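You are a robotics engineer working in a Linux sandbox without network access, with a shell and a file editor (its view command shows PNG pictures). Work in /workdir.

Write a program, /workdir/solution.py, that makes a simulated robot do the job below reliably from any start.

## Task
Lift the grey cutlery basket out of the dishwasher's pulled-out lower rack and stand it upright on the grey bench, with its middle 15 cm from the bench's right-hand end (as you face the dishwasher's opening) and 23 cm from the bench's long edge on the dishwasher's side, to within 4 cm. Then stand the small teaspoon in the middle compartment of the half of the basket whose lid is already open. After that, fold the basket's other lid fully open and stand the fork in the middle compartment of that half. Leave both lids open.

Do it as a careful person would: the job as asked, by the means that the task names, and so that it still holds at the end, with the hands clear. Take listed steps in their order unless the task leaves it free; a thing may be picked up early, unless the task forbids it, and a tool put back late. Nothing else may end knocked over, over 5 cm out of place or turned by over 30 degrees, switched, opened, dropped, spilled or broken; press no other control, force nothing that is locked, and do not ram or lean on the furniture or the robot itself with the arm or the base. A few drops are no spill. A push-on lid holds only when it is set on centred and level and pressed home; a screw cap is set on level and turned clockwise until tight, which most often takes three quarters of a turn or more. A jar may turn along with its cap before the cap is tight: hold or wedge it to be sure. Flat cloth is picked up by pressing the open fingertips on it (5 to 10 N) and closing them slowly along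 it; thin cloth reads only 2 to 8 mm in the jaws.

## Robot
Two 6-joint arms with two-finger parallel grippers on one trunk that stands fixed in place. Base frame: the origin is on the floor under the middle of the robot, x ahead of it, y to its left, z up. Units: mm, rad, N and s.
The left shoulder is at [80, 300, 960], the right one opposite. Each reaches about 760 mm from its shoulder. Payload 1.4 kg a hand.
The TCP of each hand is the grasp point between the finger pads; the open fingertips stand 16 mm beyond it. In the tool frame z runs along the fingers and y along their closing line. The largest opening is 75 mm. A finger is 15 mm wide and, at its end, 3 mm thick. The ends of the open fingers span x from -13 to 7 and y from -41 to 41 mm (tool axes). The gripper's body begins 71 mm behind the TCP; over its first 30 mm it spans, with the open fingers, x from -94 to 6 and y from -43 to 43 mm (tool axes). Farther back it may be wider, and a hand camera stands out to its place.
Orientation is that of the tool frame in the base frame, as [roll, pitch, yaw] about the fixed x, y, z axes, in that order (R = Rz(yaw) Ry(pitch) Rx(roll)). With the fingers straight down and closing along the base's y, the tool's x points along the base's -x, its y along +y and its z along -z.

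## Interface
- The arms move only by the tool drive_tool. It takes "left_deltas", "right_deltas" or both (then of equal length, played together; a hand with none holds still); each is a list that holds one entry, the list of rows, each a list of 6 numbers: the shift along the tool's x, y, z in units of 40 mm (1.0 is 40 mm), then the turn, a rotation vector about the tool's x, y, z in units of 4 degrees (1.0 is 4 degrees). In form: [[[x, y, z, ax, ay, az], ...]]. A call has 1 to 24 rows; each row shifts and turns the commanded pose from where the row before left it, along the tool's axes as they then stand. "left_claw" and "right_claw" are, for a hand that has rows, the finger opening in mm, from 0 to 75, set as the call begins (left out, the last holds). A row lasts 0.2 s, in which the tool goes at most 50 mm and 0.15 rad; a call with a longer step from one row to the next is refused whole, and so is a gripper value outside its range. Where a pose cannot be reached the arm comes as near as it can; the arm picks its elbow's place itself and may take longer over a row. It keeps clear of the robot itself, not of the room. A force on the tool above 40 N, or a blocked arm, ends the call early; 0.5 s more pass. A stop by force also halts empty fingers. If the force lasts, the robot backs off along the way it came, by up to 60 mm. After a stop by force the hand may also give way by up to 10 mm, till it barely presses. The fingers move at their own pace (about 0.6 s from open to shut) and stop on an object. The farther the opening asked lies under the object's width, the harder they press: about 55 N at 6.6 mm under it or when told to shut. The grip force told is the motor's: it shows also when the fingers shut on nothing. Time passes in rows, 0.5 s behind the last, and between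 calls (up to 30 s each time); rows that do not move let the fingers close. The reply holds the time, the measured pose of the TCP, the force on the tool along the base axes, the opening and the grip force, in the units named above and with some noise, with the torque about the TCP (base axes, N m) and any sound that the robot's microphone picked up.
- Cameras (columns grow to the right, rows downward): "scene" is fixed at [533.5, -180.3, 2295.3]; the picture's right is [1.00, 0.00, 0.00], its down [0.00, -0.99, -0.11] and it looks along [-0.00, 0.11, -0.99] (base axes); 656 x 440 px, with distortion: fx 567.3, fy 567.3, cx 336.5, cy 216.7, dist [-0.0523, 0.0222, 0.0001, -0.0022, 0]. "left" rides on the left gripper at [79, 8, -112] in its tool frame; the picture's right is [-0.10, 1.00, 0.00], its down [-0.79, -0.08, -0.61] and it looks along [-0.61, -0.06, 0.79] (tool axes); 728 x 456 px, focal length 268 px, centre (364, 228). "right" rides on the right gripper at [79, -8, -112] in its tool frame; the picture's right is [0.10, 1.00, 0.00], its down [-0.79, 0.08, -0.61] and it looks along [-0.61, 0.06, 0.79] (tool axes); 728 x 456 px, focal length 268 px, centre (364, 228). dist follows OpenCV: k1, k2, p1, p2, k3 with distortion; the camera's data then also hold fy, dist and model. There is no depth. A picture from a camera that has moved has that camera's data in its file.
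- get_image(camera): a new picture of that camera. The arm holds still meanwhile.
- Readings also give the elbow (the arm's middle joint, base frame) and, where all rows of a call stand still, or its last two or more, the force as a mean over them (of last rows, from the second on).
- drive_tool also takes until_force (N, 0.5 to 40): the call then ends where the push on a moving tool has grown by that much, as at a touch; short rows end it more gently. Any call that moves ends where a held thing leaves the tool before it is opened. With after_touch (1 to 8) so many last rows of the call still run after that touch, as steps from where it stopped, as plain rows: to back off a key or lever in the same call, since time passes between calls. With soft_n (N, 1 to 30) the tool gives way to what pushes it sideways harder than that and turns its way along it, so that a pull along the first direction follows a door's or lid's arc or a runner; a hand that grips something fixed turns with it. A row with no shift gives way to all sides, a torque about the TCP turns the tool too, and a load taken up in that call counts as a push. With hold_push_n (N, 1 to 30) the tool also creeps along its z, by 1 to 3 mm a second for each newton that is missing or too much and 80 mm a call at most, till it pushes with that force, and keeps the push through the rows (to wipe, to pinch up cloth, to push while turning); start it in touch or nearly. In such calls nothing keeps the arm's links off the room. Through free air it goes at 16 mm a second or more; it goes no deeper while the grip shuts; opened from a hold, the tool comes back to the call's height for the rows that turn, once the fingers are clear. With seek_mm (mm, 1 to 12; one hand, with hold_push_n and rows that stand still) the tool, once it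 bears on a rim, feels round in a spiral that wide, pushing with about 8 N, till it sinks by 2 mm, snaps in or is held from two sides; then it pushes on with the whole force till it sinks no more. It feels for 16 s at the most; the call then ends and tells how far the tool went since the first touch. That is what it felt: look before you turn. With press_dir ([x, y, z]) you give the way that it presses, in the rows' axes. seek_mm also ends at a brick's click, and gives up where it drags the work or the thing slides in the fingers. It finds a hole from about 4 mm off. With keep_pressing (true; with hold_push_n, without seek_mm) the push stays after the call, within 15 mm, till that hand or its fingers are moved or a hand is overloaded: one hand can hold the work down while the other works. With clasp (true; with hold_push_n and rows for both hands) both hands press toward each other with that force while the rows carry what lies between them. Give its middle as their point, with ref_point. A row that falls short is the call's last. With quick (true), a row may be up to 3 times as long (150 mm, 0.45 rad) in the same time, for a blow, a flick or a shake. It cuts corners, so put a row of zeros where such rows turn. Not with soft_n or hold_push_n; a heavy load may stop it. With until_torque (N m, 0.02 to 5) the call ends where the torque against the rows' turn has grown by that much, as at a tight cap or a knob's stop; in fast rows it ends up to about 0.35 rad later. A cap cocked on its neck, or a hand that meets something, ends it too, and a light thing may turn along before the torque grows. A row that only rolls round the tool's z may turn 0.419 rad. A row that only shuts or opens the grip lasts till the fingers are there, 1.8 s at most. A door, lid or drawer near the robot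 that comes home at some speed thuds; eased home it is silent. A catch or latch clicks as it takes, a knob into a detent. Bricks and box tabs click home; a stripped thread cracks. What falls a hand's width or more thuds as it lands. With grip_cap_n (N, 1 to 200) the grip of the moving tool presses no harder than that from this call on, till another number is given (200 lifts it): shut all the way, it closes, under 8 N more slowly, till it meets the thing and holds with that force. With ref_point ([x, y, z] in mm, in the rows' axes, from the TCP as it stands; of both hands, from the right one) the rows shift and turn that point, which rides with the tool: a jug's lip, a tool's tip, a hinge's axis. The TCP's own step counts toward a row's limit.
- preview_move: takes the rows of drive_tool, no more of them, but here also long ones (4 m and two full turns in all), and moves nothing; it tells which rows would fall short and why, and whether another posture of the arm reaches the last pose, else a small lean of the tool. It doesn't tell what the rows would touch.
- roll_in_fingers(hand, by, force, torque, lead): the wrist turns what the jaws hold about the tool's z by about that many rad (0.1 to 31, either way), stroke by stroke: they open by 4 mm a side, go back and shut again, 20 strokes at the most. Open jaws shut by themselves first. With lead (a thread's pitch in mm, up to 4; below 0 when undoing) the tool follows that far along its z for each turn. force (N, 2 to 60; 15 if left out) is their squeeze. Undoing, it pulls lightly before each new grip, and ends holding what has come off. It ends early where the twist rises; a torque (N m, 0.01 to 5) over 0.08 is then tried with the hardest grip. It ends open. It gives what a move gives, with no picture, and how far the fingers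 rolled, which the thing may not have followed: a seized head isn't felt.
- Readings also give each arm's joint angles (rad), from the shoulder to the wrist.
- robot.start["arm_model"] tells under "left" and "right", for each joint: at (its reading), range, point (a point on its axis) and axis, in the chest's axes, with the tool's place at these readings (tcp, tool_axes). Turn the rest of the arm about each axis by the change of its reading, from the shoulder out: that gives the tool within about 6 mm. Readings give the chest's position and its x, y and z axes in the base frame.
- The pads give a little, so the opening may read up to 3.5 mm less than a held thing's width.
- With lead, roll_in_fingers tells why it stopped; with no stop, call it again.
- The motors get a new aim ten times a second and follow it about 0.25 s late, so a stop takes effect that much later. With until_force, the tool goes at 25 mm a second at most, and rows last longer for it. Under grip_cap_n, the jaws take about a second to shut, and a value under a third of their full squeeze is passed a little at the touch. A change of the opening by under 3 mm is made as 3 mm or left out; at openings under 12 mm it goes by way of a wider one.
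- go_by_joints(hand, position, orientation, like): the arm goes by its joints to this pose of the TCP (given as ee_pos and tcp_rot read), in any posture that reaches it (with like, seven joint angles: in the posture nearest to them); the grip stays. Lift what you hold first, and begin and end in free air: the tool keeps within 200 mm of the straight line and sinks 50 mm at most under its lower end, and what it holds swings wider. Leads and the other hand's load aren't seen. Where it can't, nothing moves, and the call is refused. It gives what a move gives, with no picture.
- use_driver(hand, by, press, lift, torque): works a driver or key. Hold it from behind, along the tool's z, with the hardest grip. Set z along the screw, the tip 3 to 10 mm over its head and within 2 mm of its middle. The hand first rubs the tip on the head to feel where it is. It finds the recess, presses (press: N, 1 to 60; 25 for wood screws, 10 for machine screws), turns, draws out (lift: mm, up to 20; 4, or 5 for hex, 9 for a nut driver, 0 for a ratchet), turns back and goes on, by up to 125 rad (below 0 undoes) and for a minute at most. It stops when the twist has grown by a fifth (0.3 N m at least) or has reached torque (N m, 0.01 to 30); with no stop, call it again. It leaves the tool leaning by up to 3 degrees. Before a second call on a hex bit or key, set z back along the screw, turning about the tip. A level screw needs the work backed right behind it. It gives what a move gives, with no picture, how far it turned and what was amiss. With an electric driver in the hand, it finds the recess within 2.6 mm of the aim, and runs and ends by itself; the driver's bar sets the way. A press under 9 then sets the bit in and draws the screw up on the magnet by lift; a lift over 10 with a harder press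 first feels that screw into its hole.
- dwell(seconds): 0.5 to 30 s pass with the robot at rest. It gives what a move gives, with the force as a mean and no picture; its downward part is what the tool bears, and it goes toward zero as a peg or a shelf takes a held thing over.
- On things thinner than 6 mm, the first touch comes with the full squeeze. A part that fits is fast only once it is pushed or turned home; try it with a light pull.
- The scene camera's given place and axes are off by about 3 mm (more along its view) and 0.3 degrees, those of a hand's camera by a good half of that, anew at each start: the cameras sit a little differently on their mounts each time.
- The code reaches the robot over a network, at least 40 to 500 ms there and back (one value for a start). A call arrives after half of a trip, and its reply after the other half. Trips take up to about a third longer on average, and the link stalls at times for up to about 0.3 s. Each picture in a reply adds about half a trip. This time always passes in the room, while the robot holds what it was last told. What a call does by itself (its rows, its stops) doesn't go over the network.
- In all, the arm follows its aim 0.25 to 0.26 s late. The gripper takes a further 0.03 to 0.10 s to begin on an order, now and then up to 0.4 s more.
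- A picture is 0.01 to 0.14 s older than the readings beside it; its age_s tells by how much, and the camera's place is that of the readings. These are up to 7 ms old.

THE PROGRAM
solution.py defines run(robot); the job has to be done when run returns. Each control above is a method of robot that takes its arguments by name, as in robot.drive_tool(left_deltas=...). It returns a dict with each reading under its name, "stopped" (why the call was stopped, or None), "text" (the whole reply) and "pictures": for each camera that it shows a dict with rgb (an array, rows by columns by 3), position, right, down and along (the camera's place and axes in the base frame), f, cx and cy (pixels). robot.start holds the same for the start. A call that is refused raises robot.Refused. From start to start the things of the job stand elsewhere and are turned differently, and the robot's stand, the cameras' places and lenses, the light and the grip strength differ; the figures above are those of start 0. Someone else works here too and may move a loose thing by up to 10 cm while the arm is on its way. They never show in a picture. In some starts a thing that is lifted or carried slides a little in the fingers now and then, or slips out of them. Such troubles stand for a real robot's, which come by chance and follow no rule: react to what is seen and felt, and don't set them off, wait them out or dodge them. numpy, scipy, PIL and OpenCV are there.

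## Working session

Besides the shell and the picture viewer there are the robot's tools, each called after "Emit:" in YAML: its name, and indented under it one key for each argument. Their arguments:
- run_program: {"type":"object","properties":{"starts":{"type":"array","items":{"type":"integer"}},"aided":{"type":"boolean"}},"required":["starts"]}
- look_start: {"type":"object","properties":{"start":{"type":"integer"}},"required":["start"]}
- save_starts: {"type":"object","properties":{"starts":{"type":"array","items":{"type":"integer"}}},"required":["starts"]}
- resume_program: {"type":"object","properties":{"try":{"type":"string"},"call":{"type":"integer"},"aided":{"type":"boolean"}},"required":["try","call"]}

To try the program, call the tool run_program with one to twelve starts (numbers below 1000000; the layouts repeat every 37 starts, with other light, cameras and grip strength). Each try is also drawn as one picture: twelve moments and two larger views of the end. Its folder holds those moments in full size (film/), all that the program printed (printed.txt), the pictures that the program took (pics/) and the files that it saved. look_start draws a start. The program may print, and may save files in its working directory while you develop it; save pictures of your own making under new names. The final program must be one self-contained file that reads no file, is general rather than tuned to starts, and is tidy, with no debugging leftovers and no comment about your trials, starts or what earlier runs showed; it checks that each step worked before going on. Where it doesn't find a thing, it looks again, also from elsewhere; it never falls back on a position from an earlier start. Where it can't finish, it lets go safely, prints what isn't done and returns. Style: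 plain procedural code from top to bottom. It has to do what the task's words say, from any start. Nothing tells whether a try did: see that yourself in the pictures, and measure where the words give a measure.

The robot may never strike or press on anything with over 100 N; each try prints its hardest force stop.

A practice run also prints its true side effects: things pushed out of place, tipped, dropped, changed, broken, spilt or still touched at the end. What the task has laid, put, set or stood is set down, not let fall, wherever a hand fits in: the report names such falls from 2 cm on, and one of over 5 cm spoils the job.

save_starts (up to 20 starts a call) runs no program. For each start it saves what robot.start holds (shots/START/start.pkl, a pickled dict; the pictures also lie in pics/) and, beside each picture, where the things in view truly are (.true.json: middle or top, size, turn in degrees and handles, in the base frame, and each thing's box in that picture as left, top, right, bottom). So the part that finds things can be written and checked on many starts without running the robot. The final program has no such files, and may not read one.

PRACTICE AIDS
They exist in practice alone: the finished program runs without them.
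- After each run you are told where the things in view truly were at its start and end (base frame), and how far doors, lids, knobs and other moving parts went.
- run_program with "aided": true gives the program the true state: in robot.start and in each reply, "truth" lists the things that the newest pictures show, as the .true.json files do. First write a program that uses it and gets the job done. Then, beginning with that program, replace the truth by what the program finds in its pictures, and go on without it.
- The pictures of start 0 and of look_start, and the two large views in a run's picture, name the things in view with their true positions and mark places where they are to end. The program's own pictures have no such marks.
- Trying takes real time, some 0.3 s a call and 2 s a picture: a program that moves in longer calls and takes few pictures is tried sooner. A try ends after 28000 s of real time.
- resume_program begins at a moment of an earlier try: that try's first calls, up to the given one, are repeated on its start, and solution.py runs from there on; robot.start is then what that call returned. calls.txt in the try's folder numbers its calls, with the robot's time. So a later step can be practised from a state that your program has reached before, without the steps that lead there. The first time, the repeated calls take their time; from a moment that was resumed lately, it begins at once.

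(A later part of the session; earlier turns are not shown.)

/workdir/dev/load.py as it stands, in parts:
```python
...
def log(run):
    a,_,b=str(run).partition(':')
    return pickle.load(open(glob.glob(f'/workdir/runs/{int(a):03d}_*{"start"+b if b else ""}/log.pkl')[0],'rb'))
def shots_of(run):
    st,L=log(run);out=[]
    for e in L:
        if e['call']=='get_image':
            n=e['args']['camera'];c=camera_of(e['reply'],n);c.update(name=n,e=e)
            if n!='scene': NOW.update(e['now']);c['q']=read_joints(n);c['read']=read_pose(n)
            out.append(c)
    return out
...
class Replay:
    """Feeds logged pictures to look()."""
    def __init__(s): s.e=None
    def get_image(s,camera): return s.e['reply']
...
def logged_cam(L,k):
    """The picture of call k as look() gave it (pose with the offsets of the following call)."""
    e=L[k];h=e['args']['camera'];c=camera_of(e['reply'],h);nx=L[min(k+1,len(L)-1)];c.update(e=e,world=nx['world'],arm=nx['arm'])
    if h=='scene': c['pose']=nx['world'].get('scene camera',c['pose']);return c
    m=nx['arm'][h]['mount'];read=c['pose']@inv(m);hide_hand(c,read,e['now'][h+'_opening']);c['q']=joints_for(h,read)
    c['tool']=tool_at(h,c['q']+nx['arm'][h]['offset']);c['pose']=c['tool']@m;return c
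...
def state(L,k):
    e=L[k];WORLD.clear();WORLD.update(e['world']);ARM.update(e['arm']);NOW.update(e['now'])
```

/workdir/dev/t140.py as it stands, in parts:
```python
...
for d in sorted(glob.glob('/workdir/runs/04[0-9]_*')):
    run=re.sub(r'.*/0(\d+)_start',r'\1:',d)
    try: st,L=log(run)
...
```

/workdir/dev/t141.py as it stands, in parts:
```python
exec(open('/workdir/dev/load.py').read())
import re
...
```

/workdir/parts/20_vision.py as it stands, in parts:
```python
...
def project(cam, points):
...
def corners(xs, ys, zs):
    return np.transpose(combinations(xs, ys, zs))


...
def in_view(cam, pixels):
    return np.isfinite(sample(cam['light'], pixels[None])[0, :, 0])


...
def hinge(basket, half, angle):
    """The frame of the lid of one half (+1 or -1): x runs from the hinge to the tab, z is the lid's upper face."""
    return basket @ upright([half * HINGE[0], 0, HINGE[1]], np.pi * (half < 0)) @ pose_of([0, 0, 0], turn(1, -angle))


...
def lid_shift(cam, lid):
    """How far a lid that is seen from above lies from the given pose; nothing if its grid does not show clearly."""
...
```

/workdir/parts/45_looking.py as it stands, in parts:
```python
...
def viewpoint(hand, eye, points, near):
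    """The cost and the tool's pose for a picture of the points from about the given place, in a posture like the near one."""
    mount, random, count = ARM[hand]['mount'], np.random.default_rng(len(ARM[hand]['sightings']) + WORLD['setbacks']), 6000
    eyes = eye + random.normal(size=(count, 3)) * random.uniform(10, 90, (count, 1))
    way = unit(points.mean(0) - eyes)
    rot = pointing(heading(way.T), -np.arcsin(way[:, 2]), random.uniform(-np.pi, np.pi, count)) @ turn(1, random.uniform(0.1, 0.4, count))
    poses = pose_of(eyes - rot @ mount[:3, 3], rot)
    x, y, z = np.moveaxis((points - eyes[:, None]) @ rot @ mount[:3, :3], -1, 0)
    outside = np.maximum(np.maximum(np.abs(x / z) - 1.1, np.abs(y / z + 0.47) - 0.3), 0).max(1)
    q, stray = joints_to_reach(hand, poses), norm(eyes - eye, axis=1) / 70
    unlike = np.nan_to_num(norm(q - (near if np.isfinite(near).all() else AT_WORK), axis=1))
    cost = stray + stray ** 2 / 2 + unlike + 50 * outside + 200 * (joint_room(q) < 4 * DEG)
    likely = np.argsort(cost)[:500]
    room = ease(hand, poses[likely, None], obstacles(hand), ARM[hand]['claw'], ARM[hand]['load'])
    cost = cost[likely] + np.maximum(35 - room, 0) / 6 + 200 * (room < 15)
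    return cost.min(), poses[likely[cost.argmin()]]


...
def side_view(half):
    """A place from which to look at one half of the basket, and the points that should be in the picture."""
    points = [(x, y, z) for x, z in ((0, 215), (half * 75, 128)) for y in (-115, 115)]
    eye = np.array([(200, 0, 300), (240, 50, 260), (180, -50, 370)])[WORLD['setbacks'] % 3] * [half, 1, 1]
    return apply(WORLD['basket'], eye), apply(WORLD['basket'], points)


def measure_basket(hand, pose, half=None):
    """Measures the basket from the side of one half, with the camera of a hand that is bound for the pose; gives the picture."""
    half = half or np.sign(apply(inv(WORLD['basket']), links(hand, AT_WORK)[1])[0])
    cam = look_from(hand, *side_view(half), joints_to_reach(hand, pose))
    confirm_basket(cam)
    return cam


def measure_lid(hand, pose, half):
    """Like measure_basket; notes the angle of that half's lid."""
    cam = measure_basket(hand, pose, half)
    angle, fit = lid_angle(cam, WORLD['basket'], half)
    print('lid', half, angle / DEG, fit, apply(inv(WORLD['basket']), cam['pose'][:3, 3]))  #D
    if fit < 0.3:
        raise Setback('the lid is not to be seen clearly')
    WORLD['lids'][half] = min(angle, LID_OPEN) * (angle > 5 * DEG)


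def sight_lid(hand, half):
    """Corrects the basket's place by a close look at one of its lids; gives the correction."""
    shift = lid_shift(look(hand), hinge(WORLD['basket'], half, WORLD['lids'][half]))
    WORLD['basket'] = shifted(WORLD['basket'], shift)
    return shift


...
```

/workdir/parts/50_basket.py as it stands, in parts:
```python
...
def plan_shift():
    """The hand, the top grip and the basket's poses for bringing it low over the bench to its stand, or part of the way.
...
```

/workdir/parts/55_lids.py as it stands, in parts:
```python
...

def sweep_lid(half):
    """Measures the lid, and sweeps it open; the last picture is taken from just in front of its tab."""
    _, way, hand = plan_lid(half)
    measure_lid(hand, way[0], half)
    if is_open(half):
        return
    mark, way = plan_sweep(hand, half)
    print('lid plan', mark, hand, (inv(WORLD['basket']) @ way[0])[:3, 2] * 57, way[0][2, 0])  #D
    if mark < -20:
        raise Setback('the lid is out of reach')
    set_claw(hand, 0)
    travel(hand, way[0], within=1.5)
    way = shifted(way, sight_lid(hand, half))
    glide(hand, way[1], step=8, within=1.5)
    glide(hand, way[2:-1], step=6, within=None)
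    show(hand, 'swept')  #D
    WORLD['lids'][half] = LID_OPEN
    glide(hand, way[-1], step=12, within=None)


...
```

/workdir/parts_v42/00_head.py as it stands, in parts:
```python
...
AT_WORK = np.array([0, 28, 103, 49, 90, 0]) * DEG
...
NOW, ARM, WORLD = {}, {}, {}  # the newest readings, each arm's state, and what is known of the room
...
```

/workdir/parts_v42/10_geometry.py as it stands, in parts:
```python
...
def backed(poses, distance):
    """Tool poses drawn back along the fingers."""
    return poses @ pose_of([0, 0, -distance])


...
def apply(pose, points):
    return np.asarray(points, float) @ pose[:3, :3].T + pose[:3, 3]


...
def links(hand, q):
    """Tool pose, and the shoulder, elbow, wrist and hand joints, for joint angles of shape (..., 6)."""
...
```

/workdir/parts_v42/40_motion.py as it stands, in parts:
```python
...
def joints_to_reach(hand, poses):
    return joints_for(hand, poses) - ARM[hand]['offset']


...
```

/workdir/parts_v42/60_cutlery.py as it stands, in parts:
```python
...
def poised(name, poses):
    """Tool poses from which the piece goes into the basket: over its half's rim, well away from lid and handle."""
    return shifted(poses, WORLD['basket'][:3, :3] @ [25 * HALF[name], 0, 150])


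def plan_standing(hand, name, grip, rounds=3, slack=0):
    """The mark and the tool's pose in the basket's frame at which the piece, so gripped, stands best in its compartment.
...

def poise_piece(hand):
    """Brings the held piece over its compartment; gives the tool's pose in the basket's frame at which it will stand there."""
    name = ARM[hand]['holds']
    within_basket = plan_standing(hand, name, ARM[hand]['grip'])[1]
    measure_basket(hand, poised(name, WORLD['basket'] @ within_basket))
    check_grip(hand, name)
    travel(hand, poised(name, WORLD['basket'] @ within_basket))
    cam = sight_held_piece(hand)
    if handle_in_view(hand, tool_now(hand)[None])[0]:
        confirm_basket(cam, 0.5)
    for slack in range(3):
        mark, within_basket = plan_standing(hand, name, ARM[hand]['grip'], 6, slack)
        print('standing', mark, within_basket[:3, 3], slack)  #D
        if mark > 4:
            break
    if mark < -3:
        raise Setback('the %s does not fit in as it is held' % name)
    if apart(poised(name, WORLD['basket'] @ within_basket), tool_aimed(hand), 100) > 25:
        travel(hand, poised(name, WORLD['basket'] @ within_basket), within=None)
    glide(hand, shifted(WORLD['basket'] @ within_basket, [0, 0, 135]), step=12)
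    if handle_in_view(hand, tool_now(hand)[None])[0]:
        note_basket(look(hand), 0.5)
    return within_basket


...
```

```bash
cd /workdir; export OMP_NUM_THREADS=1 OPENBLAS_NUM_THREADS=1; cat > dev/t142.py <<'P'
exec(open('/workdir/dev/load.py').read())
import re
for d in sorted(glob.glob('/workdir/runs/04[23]_*')):
    run=re.sub(r'.*/0(\d+)_start',r'\1:',d);st,L=log(run)
    for k,e in enumerate(L):
        if e['call']=='get_image' and e['where'][-2:] in (['sweep_lid','look'],['sight_lid','look']):
            c=logged_cam(L,k);lid=hinge(e['world']['basket'],1,e['world']['lids'][1])
            print(run,e['where'][-3],apply(inv(lid),c['pose'][:3,3]).round(),'%.2f'%in_view(c,project(c,apply(lid,corners(np.arange(5,70,10),np.arange(-90,91,15),[0])))).mean(),end=' ');lid_shift(c,lid)
st,L=log('42:59');state(L,367)
print(L[366]['where'],L[367]['where'])
state(L,366);NOW.update({a:b for a,b in L[366]['reply'].items() if a!='pictures'});ARM.update(L[367]['arm'])
wb=plan_standing('left','fork',ARM['left']['grip'])[1]
for sb in range(6):
    WORLD['setbacks']=sb
    half=np.sign(apply(inv(WORLD['basket']), links('left', AT_WORK)[1])[0])
    print(sb,half,[viewpoint('left',*side_view(h),joints_to_reach('left',poised('fork',WORLD['basket']@wb)))[0] for h in (1,-1)])
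P
python3 dev/t142.py
```

```text
42:1011 open_lid [ 192. -113.   18.] 0.82 lid shift 0.060492575 [12. -3.  3.] [0. 0. 0.]
42:1023 open_lid [209. -76.  51.] 0.88 lid shift 0.6753305 [-2.5 -2.8 -8.6] [1.9 0.9 0.5]
42:1045 open_lid [210. -77.  43.] 0.88 lid shift 0.64082503 [-4.2 -2.9 -8.8] [2.1 1.1 0.6]
42:1052 open_lid [216. -86.  29.] 0.92 lid shift 0.34067687 [4.3 1.3 3.5] [2.3 1.4 0.5]
42:1067 open_lid [213. -75.  46.] 0.92 lid shift 0.5741454 [-0.4  1.8  2.2] [2.6 1.1 0.5]
42:1109 open_lid [210. -76.  47.] 0.89 lid shift 0.5417979 [2.3 1.9 7. ] [2.3 0.5 0.2]
42:1131 open_lid [216. -69.  45.] 0.92 lid shift 0.7078125 [ -2.2  -2.6 -16. ] [2.  0.8 0.5]
42:1131 open_lid [219. -74.  40.] 0.92 lid shift 0.6633982 [ -3.2  -2.4 -13.8] [2.  0.7 0.4]
42:1163 open_lid [223. -88.  -2.] 0.82 lid shift 0.038743112 [-4.3 -2.  16. ] [1.  0.  5.3]
42:1186 open_lid [213. -72.  46.] 0.89 lid shift 0.5392744 [2.  1.9 9.7] [2.4 1.1 0.4]
42:134 open_lid [208.  87. -89.] 0.74 lid shift 0.12543759 [ -3.6   5.6 -17.2] [1.7 0.8 0.7]
42:59 open_lid [219.  66. -88.] 0.52 lid shift 0.08751576 [-8.5 -0.1 -5.1] [4.6 0.8 1.6]
43:1011 take_basket [148. -78.  77.] 0.66 lid shift 0.44334447 [-3.6  5.2  0. ] [1.7 2.5 1.1]
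43:1045 take_basket [155. -66.  79.] 0.66 lid shift 0.45648208 [-6.2  3.3 -2.9] [1.8 5.3 1.3]
43:1090 take_basket [156. -65.  76.] 0.65 lid shift 0.4804462 [-1.9  2.7 -5.5] [1.4 0.8 1. ]
43:1131 take_basket [157. -69.  76.] 0.65 lid shift 0.44151026 [-5.1  5.3 -3.9] [1.6 1.  1.1]
43:1186 take_basket [148. -81.  76.] 0.67 lid shift 0.4429057 [-0.9  2.4 -2.4] [1.4 0.9 1.1]
43:133 take_basket [157. -51.  79.] 0.65 lid shift 0.48129395 [-2.9 -5.7 -1. ] [1.5 0.7 1. ]
43:133 shift_basket [ -5. -75. 239.] 0.69 lid shift 0.5823009 [2.  4.1 8.8] [1.  1.2 2.4]
43:133 shift_basket [ -3. -47. 257.] 0.77 lid shift 0.6060929 [ 0.2 -2.4  6.9] [1.2 1.  2.8]
43:134 take_basket [148. -79.  78.] 0.66 lid shift 0.43194985 [-5.6  0.1 -0.2] [1.3 1.  1. ]
43:134 shift_basket [  -4. -115.  255.] 0.80 lid shift 0.6419197 [-1.9 -0.7 -6.2] [1.  0.8 2. ]
43:134 shift_basket [  -4. -146.  239.] 0.86 lid shift 0.7278416 [-4.7 -2.1 -3. ] [0.9 1.2 2. ]
43:134 shift_basket [  -3. -147.  239.] 0.86 lid shift 0.7025809 [ 0.   1.5 -4.8] [0.8 1.3 2.1]
43:134 shift_basket [ -3. -76. 240.] 0.69 lid shift 0.60250884 [ 1.   2.6 -4.6] [1.  1.2 2.5]
43:59 take_basket [141.  94.  94.] 0.68 lid shift 0.4681664 [-2.9  1.8  1.6] [1.7 1.  1.4]
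43:59 shift_basket [-20.  77. 238.] 0.77 lid shift 0.55528605 [0.8 0.8 1.8] [1.  1.2 2.2]
43:59 shift_basket [ -3. -47. 255.] 0.77 lid shift 0.07389481 [12.7 -2.7  6. ] [3.9 0.9 2.1]
43:59 shift_basket [ -4. -45. 256.] 0.77 lid shift 0.5862067 [ 2.2 -1.1 10.5] [1.1 0.8 2.4]
['attempt', 'stand_piece', 'pick_up', 'sight_held_piece', 'look'] ['attempt', 'recover', 'come_free', 'set_claw', 'drive']
0 -1.0 [np.float64(12.083349980254482), np.float64(216.5693009170091)]
1 -1.0 [np.float64(9.974990513440265), np.float64(20.658489245001)]
2 -1.0 [np.float64(227.84465459650778), np.float64(222.30694131871007)]
3 -1.0 [np.float64(18.697785032949444), np.float64(19.300214076432777)]
4 -1.0 [np.float64(13.214675638701204), np.float64(24.3159185327619)]
5 -1.0 [np.float64(25.87467249024051), np.float64(225.8058514761441)]
```

```bash
cd /workdir; export OMP_NUM_THREADS=1 OPENBLAS_NUM_THREADS=1; cat > dev/t143.py <<'P'
exec(open('/workdir/dev/load.py').read())
import re
for d in sorted(glob.glob('/workdir/runs/042_*')):
    run=re.sub(r'.*/0(\d+)_start',r'\1:',d);st,L=log(run);out=[]
    for k,e in enumerate(L):
        if e['call']=='get_image' and 'measure_basket' in e['where'] and 'measure_lid' not in e['where']:
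            state(L,k);h=e['args']['camera']
            if 'poise_piece' in e['where']:
                nm=ARM[h]['holds'];pose=poised(nm,WORLD['basket']@plan_standing(h,nm,ARM[h]['grip'])[1])
            else:
                nm='shift';_,g,_=plan_shift();pose=backed(WORLD['basket']@g,45)
            half=np.sign(apply(inv(WORLD['basket']), links(h, AT_WORK)[1])[0]);t=time.time()
            out.append('%s %s %+d: '%(h[0],nm,half)+' '.join('%.1f'%viewpoint(h,*side_view(x),joints_to_reach(h,pose))[0] for x in (half,-half)))
    print(run,' | '.join(out),round(time.time()-t,2))
P
python3 dev/t143.py | grep -v ^shift
```

```text
42:1011 l teaspoon -1: 3.0 289.7 | r fork +1: 1.9 11.7 0.06
42:1023 l teaspoon -1: 1.9 25.8 | r fork +1: 2.5 28.5 0.05
42:1045 l teaspoon -1: 1.9 25.6 | r fork +1: 2.5 30.9 0.05
42:1052 l teaspoon -1: 1.4 12.8 | r fork +1: 2.3 28.5 0.05
42:1067 l teaspoon -1: 1.2 22.2 | r fork +1: 2.5 31.2 0.06Traceback (most recent call last):
  File "/workdir/dev/t143.py", line 12, in <module>
    half=np.sign(apply(inv(WORLD['basket']), links(h, AT_WORK)[1])[0]);t=time.time()
                                             ~~~~~^^^^^^^^^^^^
  File "/workdir/parts/10_geometry.py", line 90, in links
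    side = SIDE[hand]
           ~~~~^^^^^^
KeyError: 'scene'
```

```bash
cd /workdir && ls && ls parts dev && wc -l parts/* && cat dev/mk.sh && cat dev/ed.py
```

```text
__pycache__
dev
parts
parts_v23
parts_v28
parts_v29
parts_v40
parts_v41
parts_v42
pics
runs
shots
solution.py
start0
view
dev:
a1.py
a2.py
a3.py
a4.py
base.py
baskets.pkl
c008.pkl
cams007.pkl
cut.pkl
e1.py
e2.py
e3.py
e4.py
e5.py
ed.py
fake.py
fit007.pkl
hfit.py
kin0.py
load.py
log_tail.py
mk.sh
mont.py
new_standing.py
parts_013
parts_015
parts_016
parts_019
r008.pkl
t1.py
t10.py
t100.py
t101.py
t102.py
t103.py
t104.py
t105.py
t106.py
t107.py
t108.py
t109.py
t11.py
t110.py
t111.py
t112.py
t113.py
t114.py
t12.py
t120.py
t121.py
t122.py
t123.py
t124.py
t125.py
t126.py
t13.py
t130.py
t131.py
t132.py
t14.py
t140.py
t141.py
t142.py
t143.py
t15.py
t16.py
t17.py
t18.py
t19.py
t2.py
t20.py
t21.py
t22.py
t23.py
t24.py
t25.py
t26.py
t27.py
t28.py
t29.py
t3.py
t30.py
t31.py
t32.py
t33.py
t34.py
t35.py
t36.py
t37.py
t38.py
t39.py
t4.py
t40.py
t41.py
t42.py
t43.py
t44.py
t45.py
t46.py
t5.py
t50.py
t51.py
t52.py
t53.py
t54.py
t6.py
t60.py
t61.py
t62.py
t63.py
t64.py
t65.py
t66.py
t67.py
t7.py
t70.py
t71.py
t72.py
t73.py
t74.py
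t75.py
t76.py
t77.py
t78.py
t79.py
t8.py
t80.py
t81.py
t82.py
t83.py
t84.py
t85.py
t86.py
t87.py
t88.py
t9.py
t90.py
t91.py
t92.py
t93.py
t94.py
t95.py
t96.py
t97.py
tab.py
track_cases.pkl
v1.py
v2.py
v3.py
v4.py
v5.py
v6.py
v7.py
v8.py
v9.py
viz.py
vp.py
x_basket.py
x_grip.py
x_grip2.py
x_slide.py

parts:
00_head.py
10_geometry.py
20_vision.py
25_cutlery.py
30_planning.py
40_motion.py
45_looking.py
50_basket.py
55_lids.py
60_cutlery.py
90_run.py
   60 parts/00_head.py
  124 parts/10_geometry.py
  276 parts/20_vision.py
  101 parts/25_cutlery.py
  208 parts/30_planning.py
  202 parts/40_motion.py
  222 parts/45_looking.py
  247 parts/50_basket.py
   61 parts/55_lids.py
  296 parts/60_cutlery.py
   62 parts/90_run.py
 1859 total
#!/bin/bash
# mk.sh [extra files]: development build
cd /workdir; python3 - "$@" <<'P'
import glob,sys
open('solution.py','w').write('\n\n\n'.join(open(f).read().strip('\n') for f in sorted(glob.glob('parts/[0-9]*.py'))+sys.argv[1:]+['dev/log_tail.py'])+'\n')
P
python3 -m py_compile solution.py
def sub(f, a, b, n=1):
    f='/workdir/parts/'+[x for x in __import__('os').listdir('/workdir/parts') if x.startswith(f)][0]
    s=open(f).read()
    assert s.count(a)==n, (f,a,s.count(a))
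    open(f,'w').write(s.replace(a,b))
def func(f, name, new):
    """Replaces a whole top-level function."""
    import re
    f='/workdir/parts/'+[x for x in __import__('os').listdir('/workdir/parts') if x.startswith(f)][0]
    s=open(f).read()
    m=re.search(r'^def %s\(.*?(?=\n\n\n|\Z)'%name,s,re.S|re.M);assert m,name
    t=s[:m.start()]+new.strip('\n')+s[m.end():] if new.strip() else s[:m.start()]+s[m.end():].lstrip('\n')
    open(f,'w').write(t.rstrip('\n')+'\n')
```

```bash
cd /workdir && cat parts/00_head* parts/10_geometry* parts/45_looking*
```

```text
"""Moves the cutlery basket from the dishwasher to the bench and stands the teaspoon and the fork in it.

Lengths are in mm, angles in rad, and a pose is a 4 x 4 matrix in the robot's base frame.
"""
import cv2
import numpy as np
from numpy.linalg import inv, norm
from scipy.optimize import least_squares
from scipy.spatial.transform import Rotation

DEG = np.pi / 180

# The robot.
SIDE = {'left': -1, 'right': 1}
UPPER_ARM, FOREARM, WRIST_LINK, HAND_LINK = 264, np.array([245., 0, 60]), 74, np.array([44, 0, 166.3])
JOINT_LOW = np.array([-2.583, -1.536, 0.035, -1.536, 0.035, -2.059])
JOINT_HIGH = np.array([3.019, 2.059, 3.054, 1.536, 3.107, 2.059])
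FRICTION = np.array([0.12, 0.33, 0.3, 0.22, 0.24, 0.27]) * DEG
FINGERTIP = np.array([-3., 0, 16])
EMPTY, ON_EDGE = 0.35, 4  # openings read with nothing in the jaws, and with cutlery that has rolled onto its edge
OFFSET_SPREAD = np.array([0.6, 3, 4, 5, 2, 3]) * DEG
PARKED = np.array([0, -45, 112, 78, 90, 0]) * DEG
AT_WORK = np.array([0, 28, 103, 49, 90, 0]) * DEG

# The furniture.
BENCH_TOP, BENCH_WIDTH = 710, 730
RACK_FLOOR, RACK_GRIP = 837, np.array([(0, y, 1020) for y in range(-84, 85, 14)])

# The basket, in its own frame: origin under its middle, y along its handle, x toward the half that is shut at first.
BAR_MIDDLE, BAR_BOW, POST = 213.3, 13.5, 106.5
HANDLE = np.array([(0, y, BAR_MIDDLE - BAR_BOW * (y / POST) ** 2) for y in range(-102, 103, 17)])
FROM_ABOVE = [10, 10, 1, 0.01, 0.01, 0.1]  # how far a first guess from the scene camera may be off
HINGE, LID_WIDTH, LID_THICKNESS, TAB_END = (12, 128), 70, 3.4, 79
LID_OPEN, LID_NEARLY_OPEN = 86 * DEG, 79 * DEG
BOTH_OPEN = {1: LID_OPEN, -1: LID_OPEN}
LIFT, HOP, SKIM, SAG, DRAW_BACK, LEANS = 200, 45, 12, 30, 40, np.array([0, 3, 6, 8]) * DEG

# The cutlery as it lies, from the handle's end to the head: place along it, half width, height of its edge.
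CUTLERY = {
    'teaspoon': np.array([[-70, 2.5, 4], [-67, 4.5, 3.5], [-56, 5, 3], [-40, 4.8, 4], [-10, 3.2, 9], [12, 2.6, 13], [20, 2.8, 11.5],
                          [24, 4.8, 10.5], [30, 11, 9], [38, 14.2, 8.5], [46, 14.7, 8.5], [55, 13.2, 8.5], [63, 9.8, 9], [68, 5.5, 9],
                          [70, 1, 8.5]]),
    'fork': np.array([[-97.5, 2.3, 5], [-94, 6, 4.5], [-80, 6.3, 3], [-50, 6.2, 5.5], [-20, 4.8, 9.5], [5, 3.2, 12], [15, 3.7, 13],
                      [25, 7, 12], [35, 11, 10], [45, 12.7, 6.5], [60, 13, 2.5], [80, 12.2, 10], [97.5, 10.7, 21]]),
}
END_GRIPS, RELAY_GRIPS = {'teaspoon': [-48], 'fork': [-72, -56]}, {'teaspoon': [-48, -25], 'fork': [-56, -25]}
HALF = {'teaspoon': -1, 'fork': 1}

NO_LOAD = np.zeros((0, 4))
NOW, ARM, WORLD = {}, {}, {}  # the newest readings, each arm's state, and what is known of the room


class Setback(Exception):
    """A step did not go as it should."""


class OutOfReach(Setback):
    """The arm cannot go where it is sent."""


# ---------------------------------------------------------------- geometry and kinematics

def turn(axis, angle):
    """Rotation matrices about the x, y or z axis (0, 1, 2), for one angle or many."""
    c, s = np.cos(angle), np.sin(angle)
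    i, j = (axis + 1) % 3, (axis + 2) % 3
    rot = np.zeros(np.shape(angle) + (3, 3))
    rot[..., axis, axis] = 1
    rot[..., i, i], rot[..., i, j], rot[..., j, i], rot[..., j, j] = c, -s, s, c
    return rot


def spin(vector):
    return Rotation.from_rotvec(vector).as_matrix()


def spin_vector(rot):
    return Rotation.from_matrix(rot).as_rotvec()


def unit(v):
    return v / norm(v, axis=-1, keepdims=True)


def heading(v):
    return np.arctan2(v[1], v[0])


def pose_of(position, rot=np.eye(3)):
    pose = np.zeros(np.broadcast_shapes(np.shape(position)[:-1], rot.shape[:-2]) + (4, 4))
    pose[..., :3, :3], pose[..., :3, 3], pose[..., 3, 3] = rot, position, 1
    return pose


def upright(position, yaw):
    return pose_of(position, turn(2, yaw))


def shifted(pose, shift):
    """The pose moved along the base axes."""
    return pose_of(pose[..., :3, 3] + shift, pose[..., :3, :3])


def backed(poses, distance):
    """Tool poses drawn back along the fingers."""
    return poses @ pose_of([0, 0, -distance])


def raised(poses, heights):
    """Ways straight up from each of the poses."""
    return np.stack([shifted(poses, [0, 0, height]) for height in heights], -3)


def combinations(*values):
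    return [grid.ravel() for grid in np.meshgrid(*values, indexing='ij')]


def apply(pose, points):
    return np.asarray(points, float) @ pose[:3, :3].T + pose[:3, 3]


def apply_each(poses, points):
    return points @ poses[:, :3, :3].transpose(0, 2, 1) + poses[:, None, :3, 3]


def pointing(yaw, pitch, roll=0.0):
    """Tool axes with the fingers along yaw and pitched down; at no roll the camera is underneath."""
    return turn(2, yaw) @ turn(1, pitch + np.pi / 2) @ turn(2, roll)


def between(start, end, step=25.0, turn_step=0.07):
    """Poses along the straight way from start to end, the end included."""
    twist = spin_vector(end[:3, :3] @ start[:3, :3].T)
    shift = end[:3, 3] - start[:3, 3]
    count = int(max(norm(shift) / step, norm(twist) / turn_step)) + 1
    part = np.arange(1, count + 1)[:, None] / count
    return pose_of(start[:3, 3] + part * shift, spin(part * twist) @ start[:3, :3])


def bows(start, end, count, spread):
    """Ways from start to end: the straight one, then ever more bowed ones; spread is for x, y, z and yaw."""
    straight = between(start, end, 20, 0.08)
    swell = np.sin(np.linspace(0, np.pi, len(straight) + 1)[1:])[:, None]
    bow = np.random.default_rng(0).normal(size=(count, 1, 4)) * spread * np.linspace(0, 1, count)[:, None, None] * swell
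    return pose_of(straight[:, :3, 3] + bow[..., :3], turn(2, bow[..., 3]) @ straight[:, :3, :3])


def links(hand, q):
    """Tool pose, and the shoulder, elbow, wrist and hand joints, for joint angles of shape (..., 6)."""
    side = SIDE[hand]
    swing = turn(2, side * q[..., 0])
    shoulder = [60, -300 * side, 960] + swing @ [20, 0, 0]
    elbow = shoulder + swing @ turn(1, q[..., 1]) @ [0, 0, UPPER_ARM]
    wrist = elbow + swing @ turn(1, q[..., 1] + q[..., 2] - np.pi / 2) @ FOREARM
    bend = swing @ turn(1, q[..., 1] + q[..., 2] + q[..., 3] - np.pi / 2)
    knuckle = wrist + bend @ [WRIST_LINK, 0, 0]
    rot = bend @ turn(2, side * (np.pi / 2 - q[..., 4])) @ turn(0, side * q[..., 5]) @ turn(1, np.pi / 2)
    return pose_of(knuckle + rot @ HAND_LINK, rot), shoulder, elbow, wrist, knuckle, bend[..., 2]


def tool_at(hand, q):
    return links(hand, q)[0]


def joints_for(hand, pose):
    """Joint angles for tool poses of shape (..., 4, 4); NaN where the arm is too short."""
    side = SIDE[hand]
    x, y, z = np.moveaxis(pose[..., :3, 3] - pose[..., :3, :3] @ HAND_LINK - [60, -300 * side, 960], -1, 0)
    swing = np.arctan2(y, x)
    rot = turn(2, -swing) @ pose[..., :3, :3] @ turn(1, -np.pi / 2)
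    yaw = np.arcsin(np.clip(rot[..., 1, 0], -1, 1))
    pitch = np.arctan2(-rot[..., 2, 0], rot[..., 0, 0])
    rest = turn(2, -yaw) @ turn(1, -pitch) @ rot
    out, up = np.hypot(x, y) - 20 - WRIST_LINK * np.cos(pitch), z + WRIST_LINK * np.sin(pitch)
    lower = norm(FOREARM)
    cos = (out ** 2 + up ** 2 - UPPER_ARM ** 2 - lower ** 2) / (2 * UPPER_ARM * lower)
    fold = np.arccos(np.where(np.abs(cos) <= 1, cos, np.nan))
    lift = np.arctan2(out, up) - np.arctan2(lower * np.sin(fold), UPPER_ARM + lower * np.cos(fold))
    elbow = fold + np.arctan2(FOREARM[2], FOREARM[0])
    wrist = (pitch - lift - elbow + 1.5 * np.pi) % (2 * np.pi) - np.pi
    roll = np.arctan2(rest[..., 2, 1], rest[..., 1, 1])
    return np.stack([side * swing, lift, elbow, wrist, np.pi / 2 - side * yaw, side * roll], -1)


# ---------------------------------------------------------------- looking

def calibrate(hand):
    """Fits the offsets of the arm's joints to all that its camera has seen of the room's edges."""
    arm = ARM[hand]
    q, seen, weight = (np.array(column) for column in zip(*arm['sightings']))

    def misfit(offset):
        twist = spin_vector(seen @ tool_at(hand, q + offset)[:, :3, :3].transpose(0, 2, 1))
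        stray = tool_at(hand, AT_WORK + offset)[:3, 3] - tool_at(hand, AT_WORK)[:3, 3]
        return np.r_[(weight @ twist[..., None]).ravel(), offset / OFFSET_SPREAD, stray / 6]
    arm['offset'] = least_squares(misfit, arm['offset'], loss='soft_l1', f_scale=1.5).x


def look(hand):
    """A picture from the hand's camera; it also improves the arm's calibration, unless the arm is loaded."""
    arm = ARM[hand]
    cam = camera_of(WORLD['robot'].get_image(camera=hand), hand)
    read = cam['pose'] @ inv(arm['mount'])
    q = joints_for(hand, read)
    hide_hand(cam, read, NOW[hand + '_opening'])
    cam['pose'] = true_tool(hand, q) @ arm['mount']
    if not len(arm['load']):
        twist, doubt = camera_twist(cam, room_yaws())
        weight = inv(np.linalg.cholesky(doubt + np.eye(3) * (0.25 * DEG) ** 2))
        arm['sightings'].append((q, spin(twist) @ true_tool(hand, q)[:3, :3], weight))
        calibrate(hand)
    cam['pose'] = true_tool(hand, q) @ arm['mount']
    return cam


def room_yaws():
    return [heading(WORLD[name][:, 0]) for name in ('washer', 'bench')]


def viewpoint(hand, eye, points, near):
    """The cost and the tool's pose for a picture of the points from about the given place, in a posture like the near one."""
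    mount, random, count = ARM[hand]['mount'], np.random.default_rng(len(ARM[hand]['sightings']) + WORLD['setbacks']), 6000
    eyes = eye + random.normal(size=(count, 3)) * random.uniform(10, 90, (count, 1))
    way = unit(points.mean(0) - eyes)
    rot = pointing(heading(way.T), -np.arcsin(way[:, 2]), random.uniform(-np.pi, np.pi, count)) @ turn(1, random.uniform(0.1, 0.4, count))
    poses = pose_of(eyes - rot @ mount[:3, 3], rot)
    x, y, z = np.moveaxis((points - eyes[:, None]) @ rot @ mount[:3, :3], -1, 0)
    outside = np.maximum(np.maximum(np.abs(x / z) - 1.1, np.abs(y / z + 0.47) - 0.3), 0).max(1)
    q, stray = joints_to_reach(hand, poses), norm(eyes - eye, axis=1) / 70
    unlike = np.nan_to_num(norm(q - (near if np.isfinite(near).all() else AT_WORK), axis=1))
    cost = stray + stray ** 2 / 2 + unlike + 50 * outside + 200 * (joint_room(q) < 4 * DEG)
    likely = np.argsort(cost)[:500]
    room = ease(hand, poses[likely, None], obstacles(hand), ARM[hand]['claw'], ARM[hand]['load'])
    cost = cost[likely] + np.maximum(35 - room, 0) / 6 + 200 * (room < 15)
    return cost.min(), poses[likely[cost.argmin()]]


def look_from(hand, eye, points, near):
    cost, pose = viewpoint(hand, eye, points, near)
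    if cost > 200:
        raise Setback('the %s arm finds no place to look from' % hand)
    travel(hand, pose, within=None)
    return look(hand)


def scene_picture():
    cam = camera_of(WORLD['robot'].get_image(camera='scene'), 'scene')
    cam['pose'] = WORLD.setdefault('scene camera', cam['pose'])
    return cam


def look_from_above():
    """A picture from the scene camera, with both arms out of the way."""
    for hand in SIDE:
        park(hand)
    return scene_picture()


def survey():
    """Finds the dishwasher, the bench and the basket, and squares the scene camera with them."""
    for _ in range(3):
        cam = look_from_above()
        for squared in (False, True):
            found = find_dishwasher(cam)
            bench = find_bench(cam, found[0]) if found else None
            if bench is None:
                break
            WORLD.update(washer=found[0], basket=found[1], bench=bench)
            if squared:
                return
            cam['pose'][:3, :3] = spin(camera_twist(cam, room_yaws())[0]) @ cam['pose'][:3, :3]
    raise Setback('the dishwasher, the basket or the bench is not in sight')


def spot_basket(cam):
    """Takes the basket's place from the scene camera's picture; tells whether it showed it."""
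    for floor in (BENCH_TOP, RACK_FLOOR):
        for handle in teal_bars(cam, HANDLE, floor):
            basket = fit_basket(cam, facing(handle, 0, WORLD['basket'][:3, 0]), FROM_ABOVE) if floor_under(handle[:3, 3]) == floor else None
            if basket is not None:
                WORLD['basket'] = upright(basket[:3, 3], heading(basket[:, 0]))
                return True
    return False


def floor_under(place):
    """The height at which a basket would stand at the place: in the lower rack or on the open bench, else None."""
    x, y, _ = apply(inv(WORLD['washer']), place)
    if abs(x) < 300 and y < 138:
        return RACK_FLOOR if -400 < y < -40 else None
    return BENCH_TOP if within_bench(place) > 0 else None


def find_basket():
    """Finds the basket from above, in the rack or on the bench; if it does not show, the arms are parked differently."""
    for _ in range(4):
        if spot_basket(look_from_above()):
            return
        WORLD['aside'] = 65 * DEG - WORLD['aside']
    raise Setback('the basket is not to be seen standing anywhere')


def note_basket(cam, trust=1.0):
    """Takes the basket's pose from a hand's picture; tells whether it showed the basket about where it should be.

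    Of a small change, only the trusted part is taken over.
    """
    found = fit_basket(cam, WORLD['basket'], [14, 14, 10, 0.004, 0.004, 0.02])
    print('basket seen', None if found is None else (found - WORLD['basket'])[:3, 3], np.array(getattr(fit_basket, 'info', [0])[:3]) * [100, 100, 1])  #D
    if found is None or norm((found - WORLD['basket'])[:2, 3]) > 35:
        return False
    change = (found - WORLD['basket'])[:3, 3]
    WORLD['basket'] = shifted(found, (trust - 1) * change * (norm(change) < 20))
    return True


def handle_in_view(hand, poses):
    """Whether the hand's camera has most of the basket's handle broadside before it from each of the tool poses."""
    basket = inv(poses @ ARM[hand]['mount']) @ WORLD['basket']
    points = apply_each(basket, HANDLE)
    x, y, z = np.moveaxis(points, -1, 0)
    broadside = np.abs(np.sum(unit(points[:, 6]) * basket[:, :3, 1], 1)) < 0.7
    return broadside & (((np.abs(x) < 1.25 * z) & (-0.78 * z < y) & (y < -0.05 * z)).mean(1) > 0.68)


def confirm_basket(cam, trust=1.0):
    """Like note_basket; where the basket is not in its place, sees from above where it is, and gives the step up."""
    if not note_basket(cam, trust):
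        spot_basket(scene_picture())
        raise Setback('the %s hand does not see the basket where it was' % cam['name'])


def side_view(half):
    """A place from which to look at one half of the basket, and the points that should be in the picture."""
    points = [(x, y, z) for x, z in ((0, 215), (half * 75, 128)) for y in (-115, 115)]
    eye = np.array([(200, 0, 300), (240, 50, 260), (180, -50, 370)])[WORLD['setbacks'] % 3] * [half, 1, 1]
    return apply(WORLD['basket'], eye), apply(WORLD['basket'], points)


def measure_basket(hand, pose, half=None):
    """Measures the basket from the side of one half, with the camera of a hand that is bound for the pose; gives the picture."""
    half = half or np.sign(apply(inv(WORLD['basket']), links(hand, AT_WORK)[1])[0])
    cam = look_from(hand, *side_view(half), joints_to_reach(hand, pose))
    confirm_basket(cam)
    return cam


def measure_lid(hand, pose, half):
    """Like measure_basket; notes the angle of that half's lid."""
    cam = measure_basket(hand, pose, half)
    angle, fit = lid_angle(cam, WORLD['basket'], half)
    print('lid', half, angle / DEG, fit, apply(inv(WORLD['basket']), cam['pose'][:3, 3]))  #D
    if fit < 0.3:
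        raise Setback('the lid is not to be seen clearly')
    WORLD['lids'][half] = min(angle, LID_OPEN) * (angle > 5 * DEG)


def sight_lid(hand, half):
    """Corrects the basket's place by a close look at one of its lids; gives the correction."""
    shift = lid_shift(look(hand), hinge(WORLD['basket'], half, WORLD['lids'][half]))
    WORLD['basket'] = shifted(WORLD['basket'], shift)
    return shift


def is_open(half):
    return WORLD['lids'][half] > LID_NEARLY_OPEN


def find_piece(name):
    """Looks for the piece on the bench, first from above, then from nearby with a hand's camera; tells whether it is there."""
    def leads(finds, least):
        known = [pose[:3, 3] for kind, pose in WORLD['lying'].items() if kind != name]
        return [pose[:3, 3] for merit, kind, pose in sorted(finds, key=lambda find: -find[0] - 0.2 * (find[1] == name))
                if merit > least and all(norm(pose[:3, 3] - place) > 35 for place in known)]

    places, tried = leads(find_cutlery(look_from_above(), np.array([330, 0]), 520, 0.1), 0.11)[:3], []
    places += list(apply(WORLD['bench'], [(x, y, 0) for y in (450, 620, 260, 80) for x in (90, 320)]))
    while places and len(tried) < 16:
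        place = places.pop(0)
        if sum(norm(place - before) < 40 for before in tried) > 1:
            continue
        tried.append(place)
        hand = 'left' if place[1] > -60 else 'right'
        park(other(hand))
        square = place + np.array([(-115, 0, 0), (115, 0, 0), (0, -115, 0), (0, 115, 0)])
        try:
            finds = find_cutlery(look_from(hand, place + [0, 0, 300], square, AT_WORK), place, 200, 6)
        except Setback:
            continue
        seen = {kind: pose for merit, kind, pose in finds[::-1] if merit > 0.26}
        WORLD['lying'].update({kind: pose for kind, pose in seen.items() if kind == name or kind in missing_pieces()})
        print('find', name, place, [(kind, round(merit, 2), pose[:2, 3].round()) for merit, kind, pose in finds if merit > 0.08])  #D
        if name in seen:
            return True
        places = leads(finds, 0.2)[:1] + places + leads(finds, 0.11)[:1]
    return False


def missing_pieces():
    return [name for name in CUTLERY if name not in WORLD['lying'] and name not in WORLD['standing']]


def find_missing_pieces():
    for name in CUTLERY:
        if name in missing_pieces():
            find_piece(name)
```

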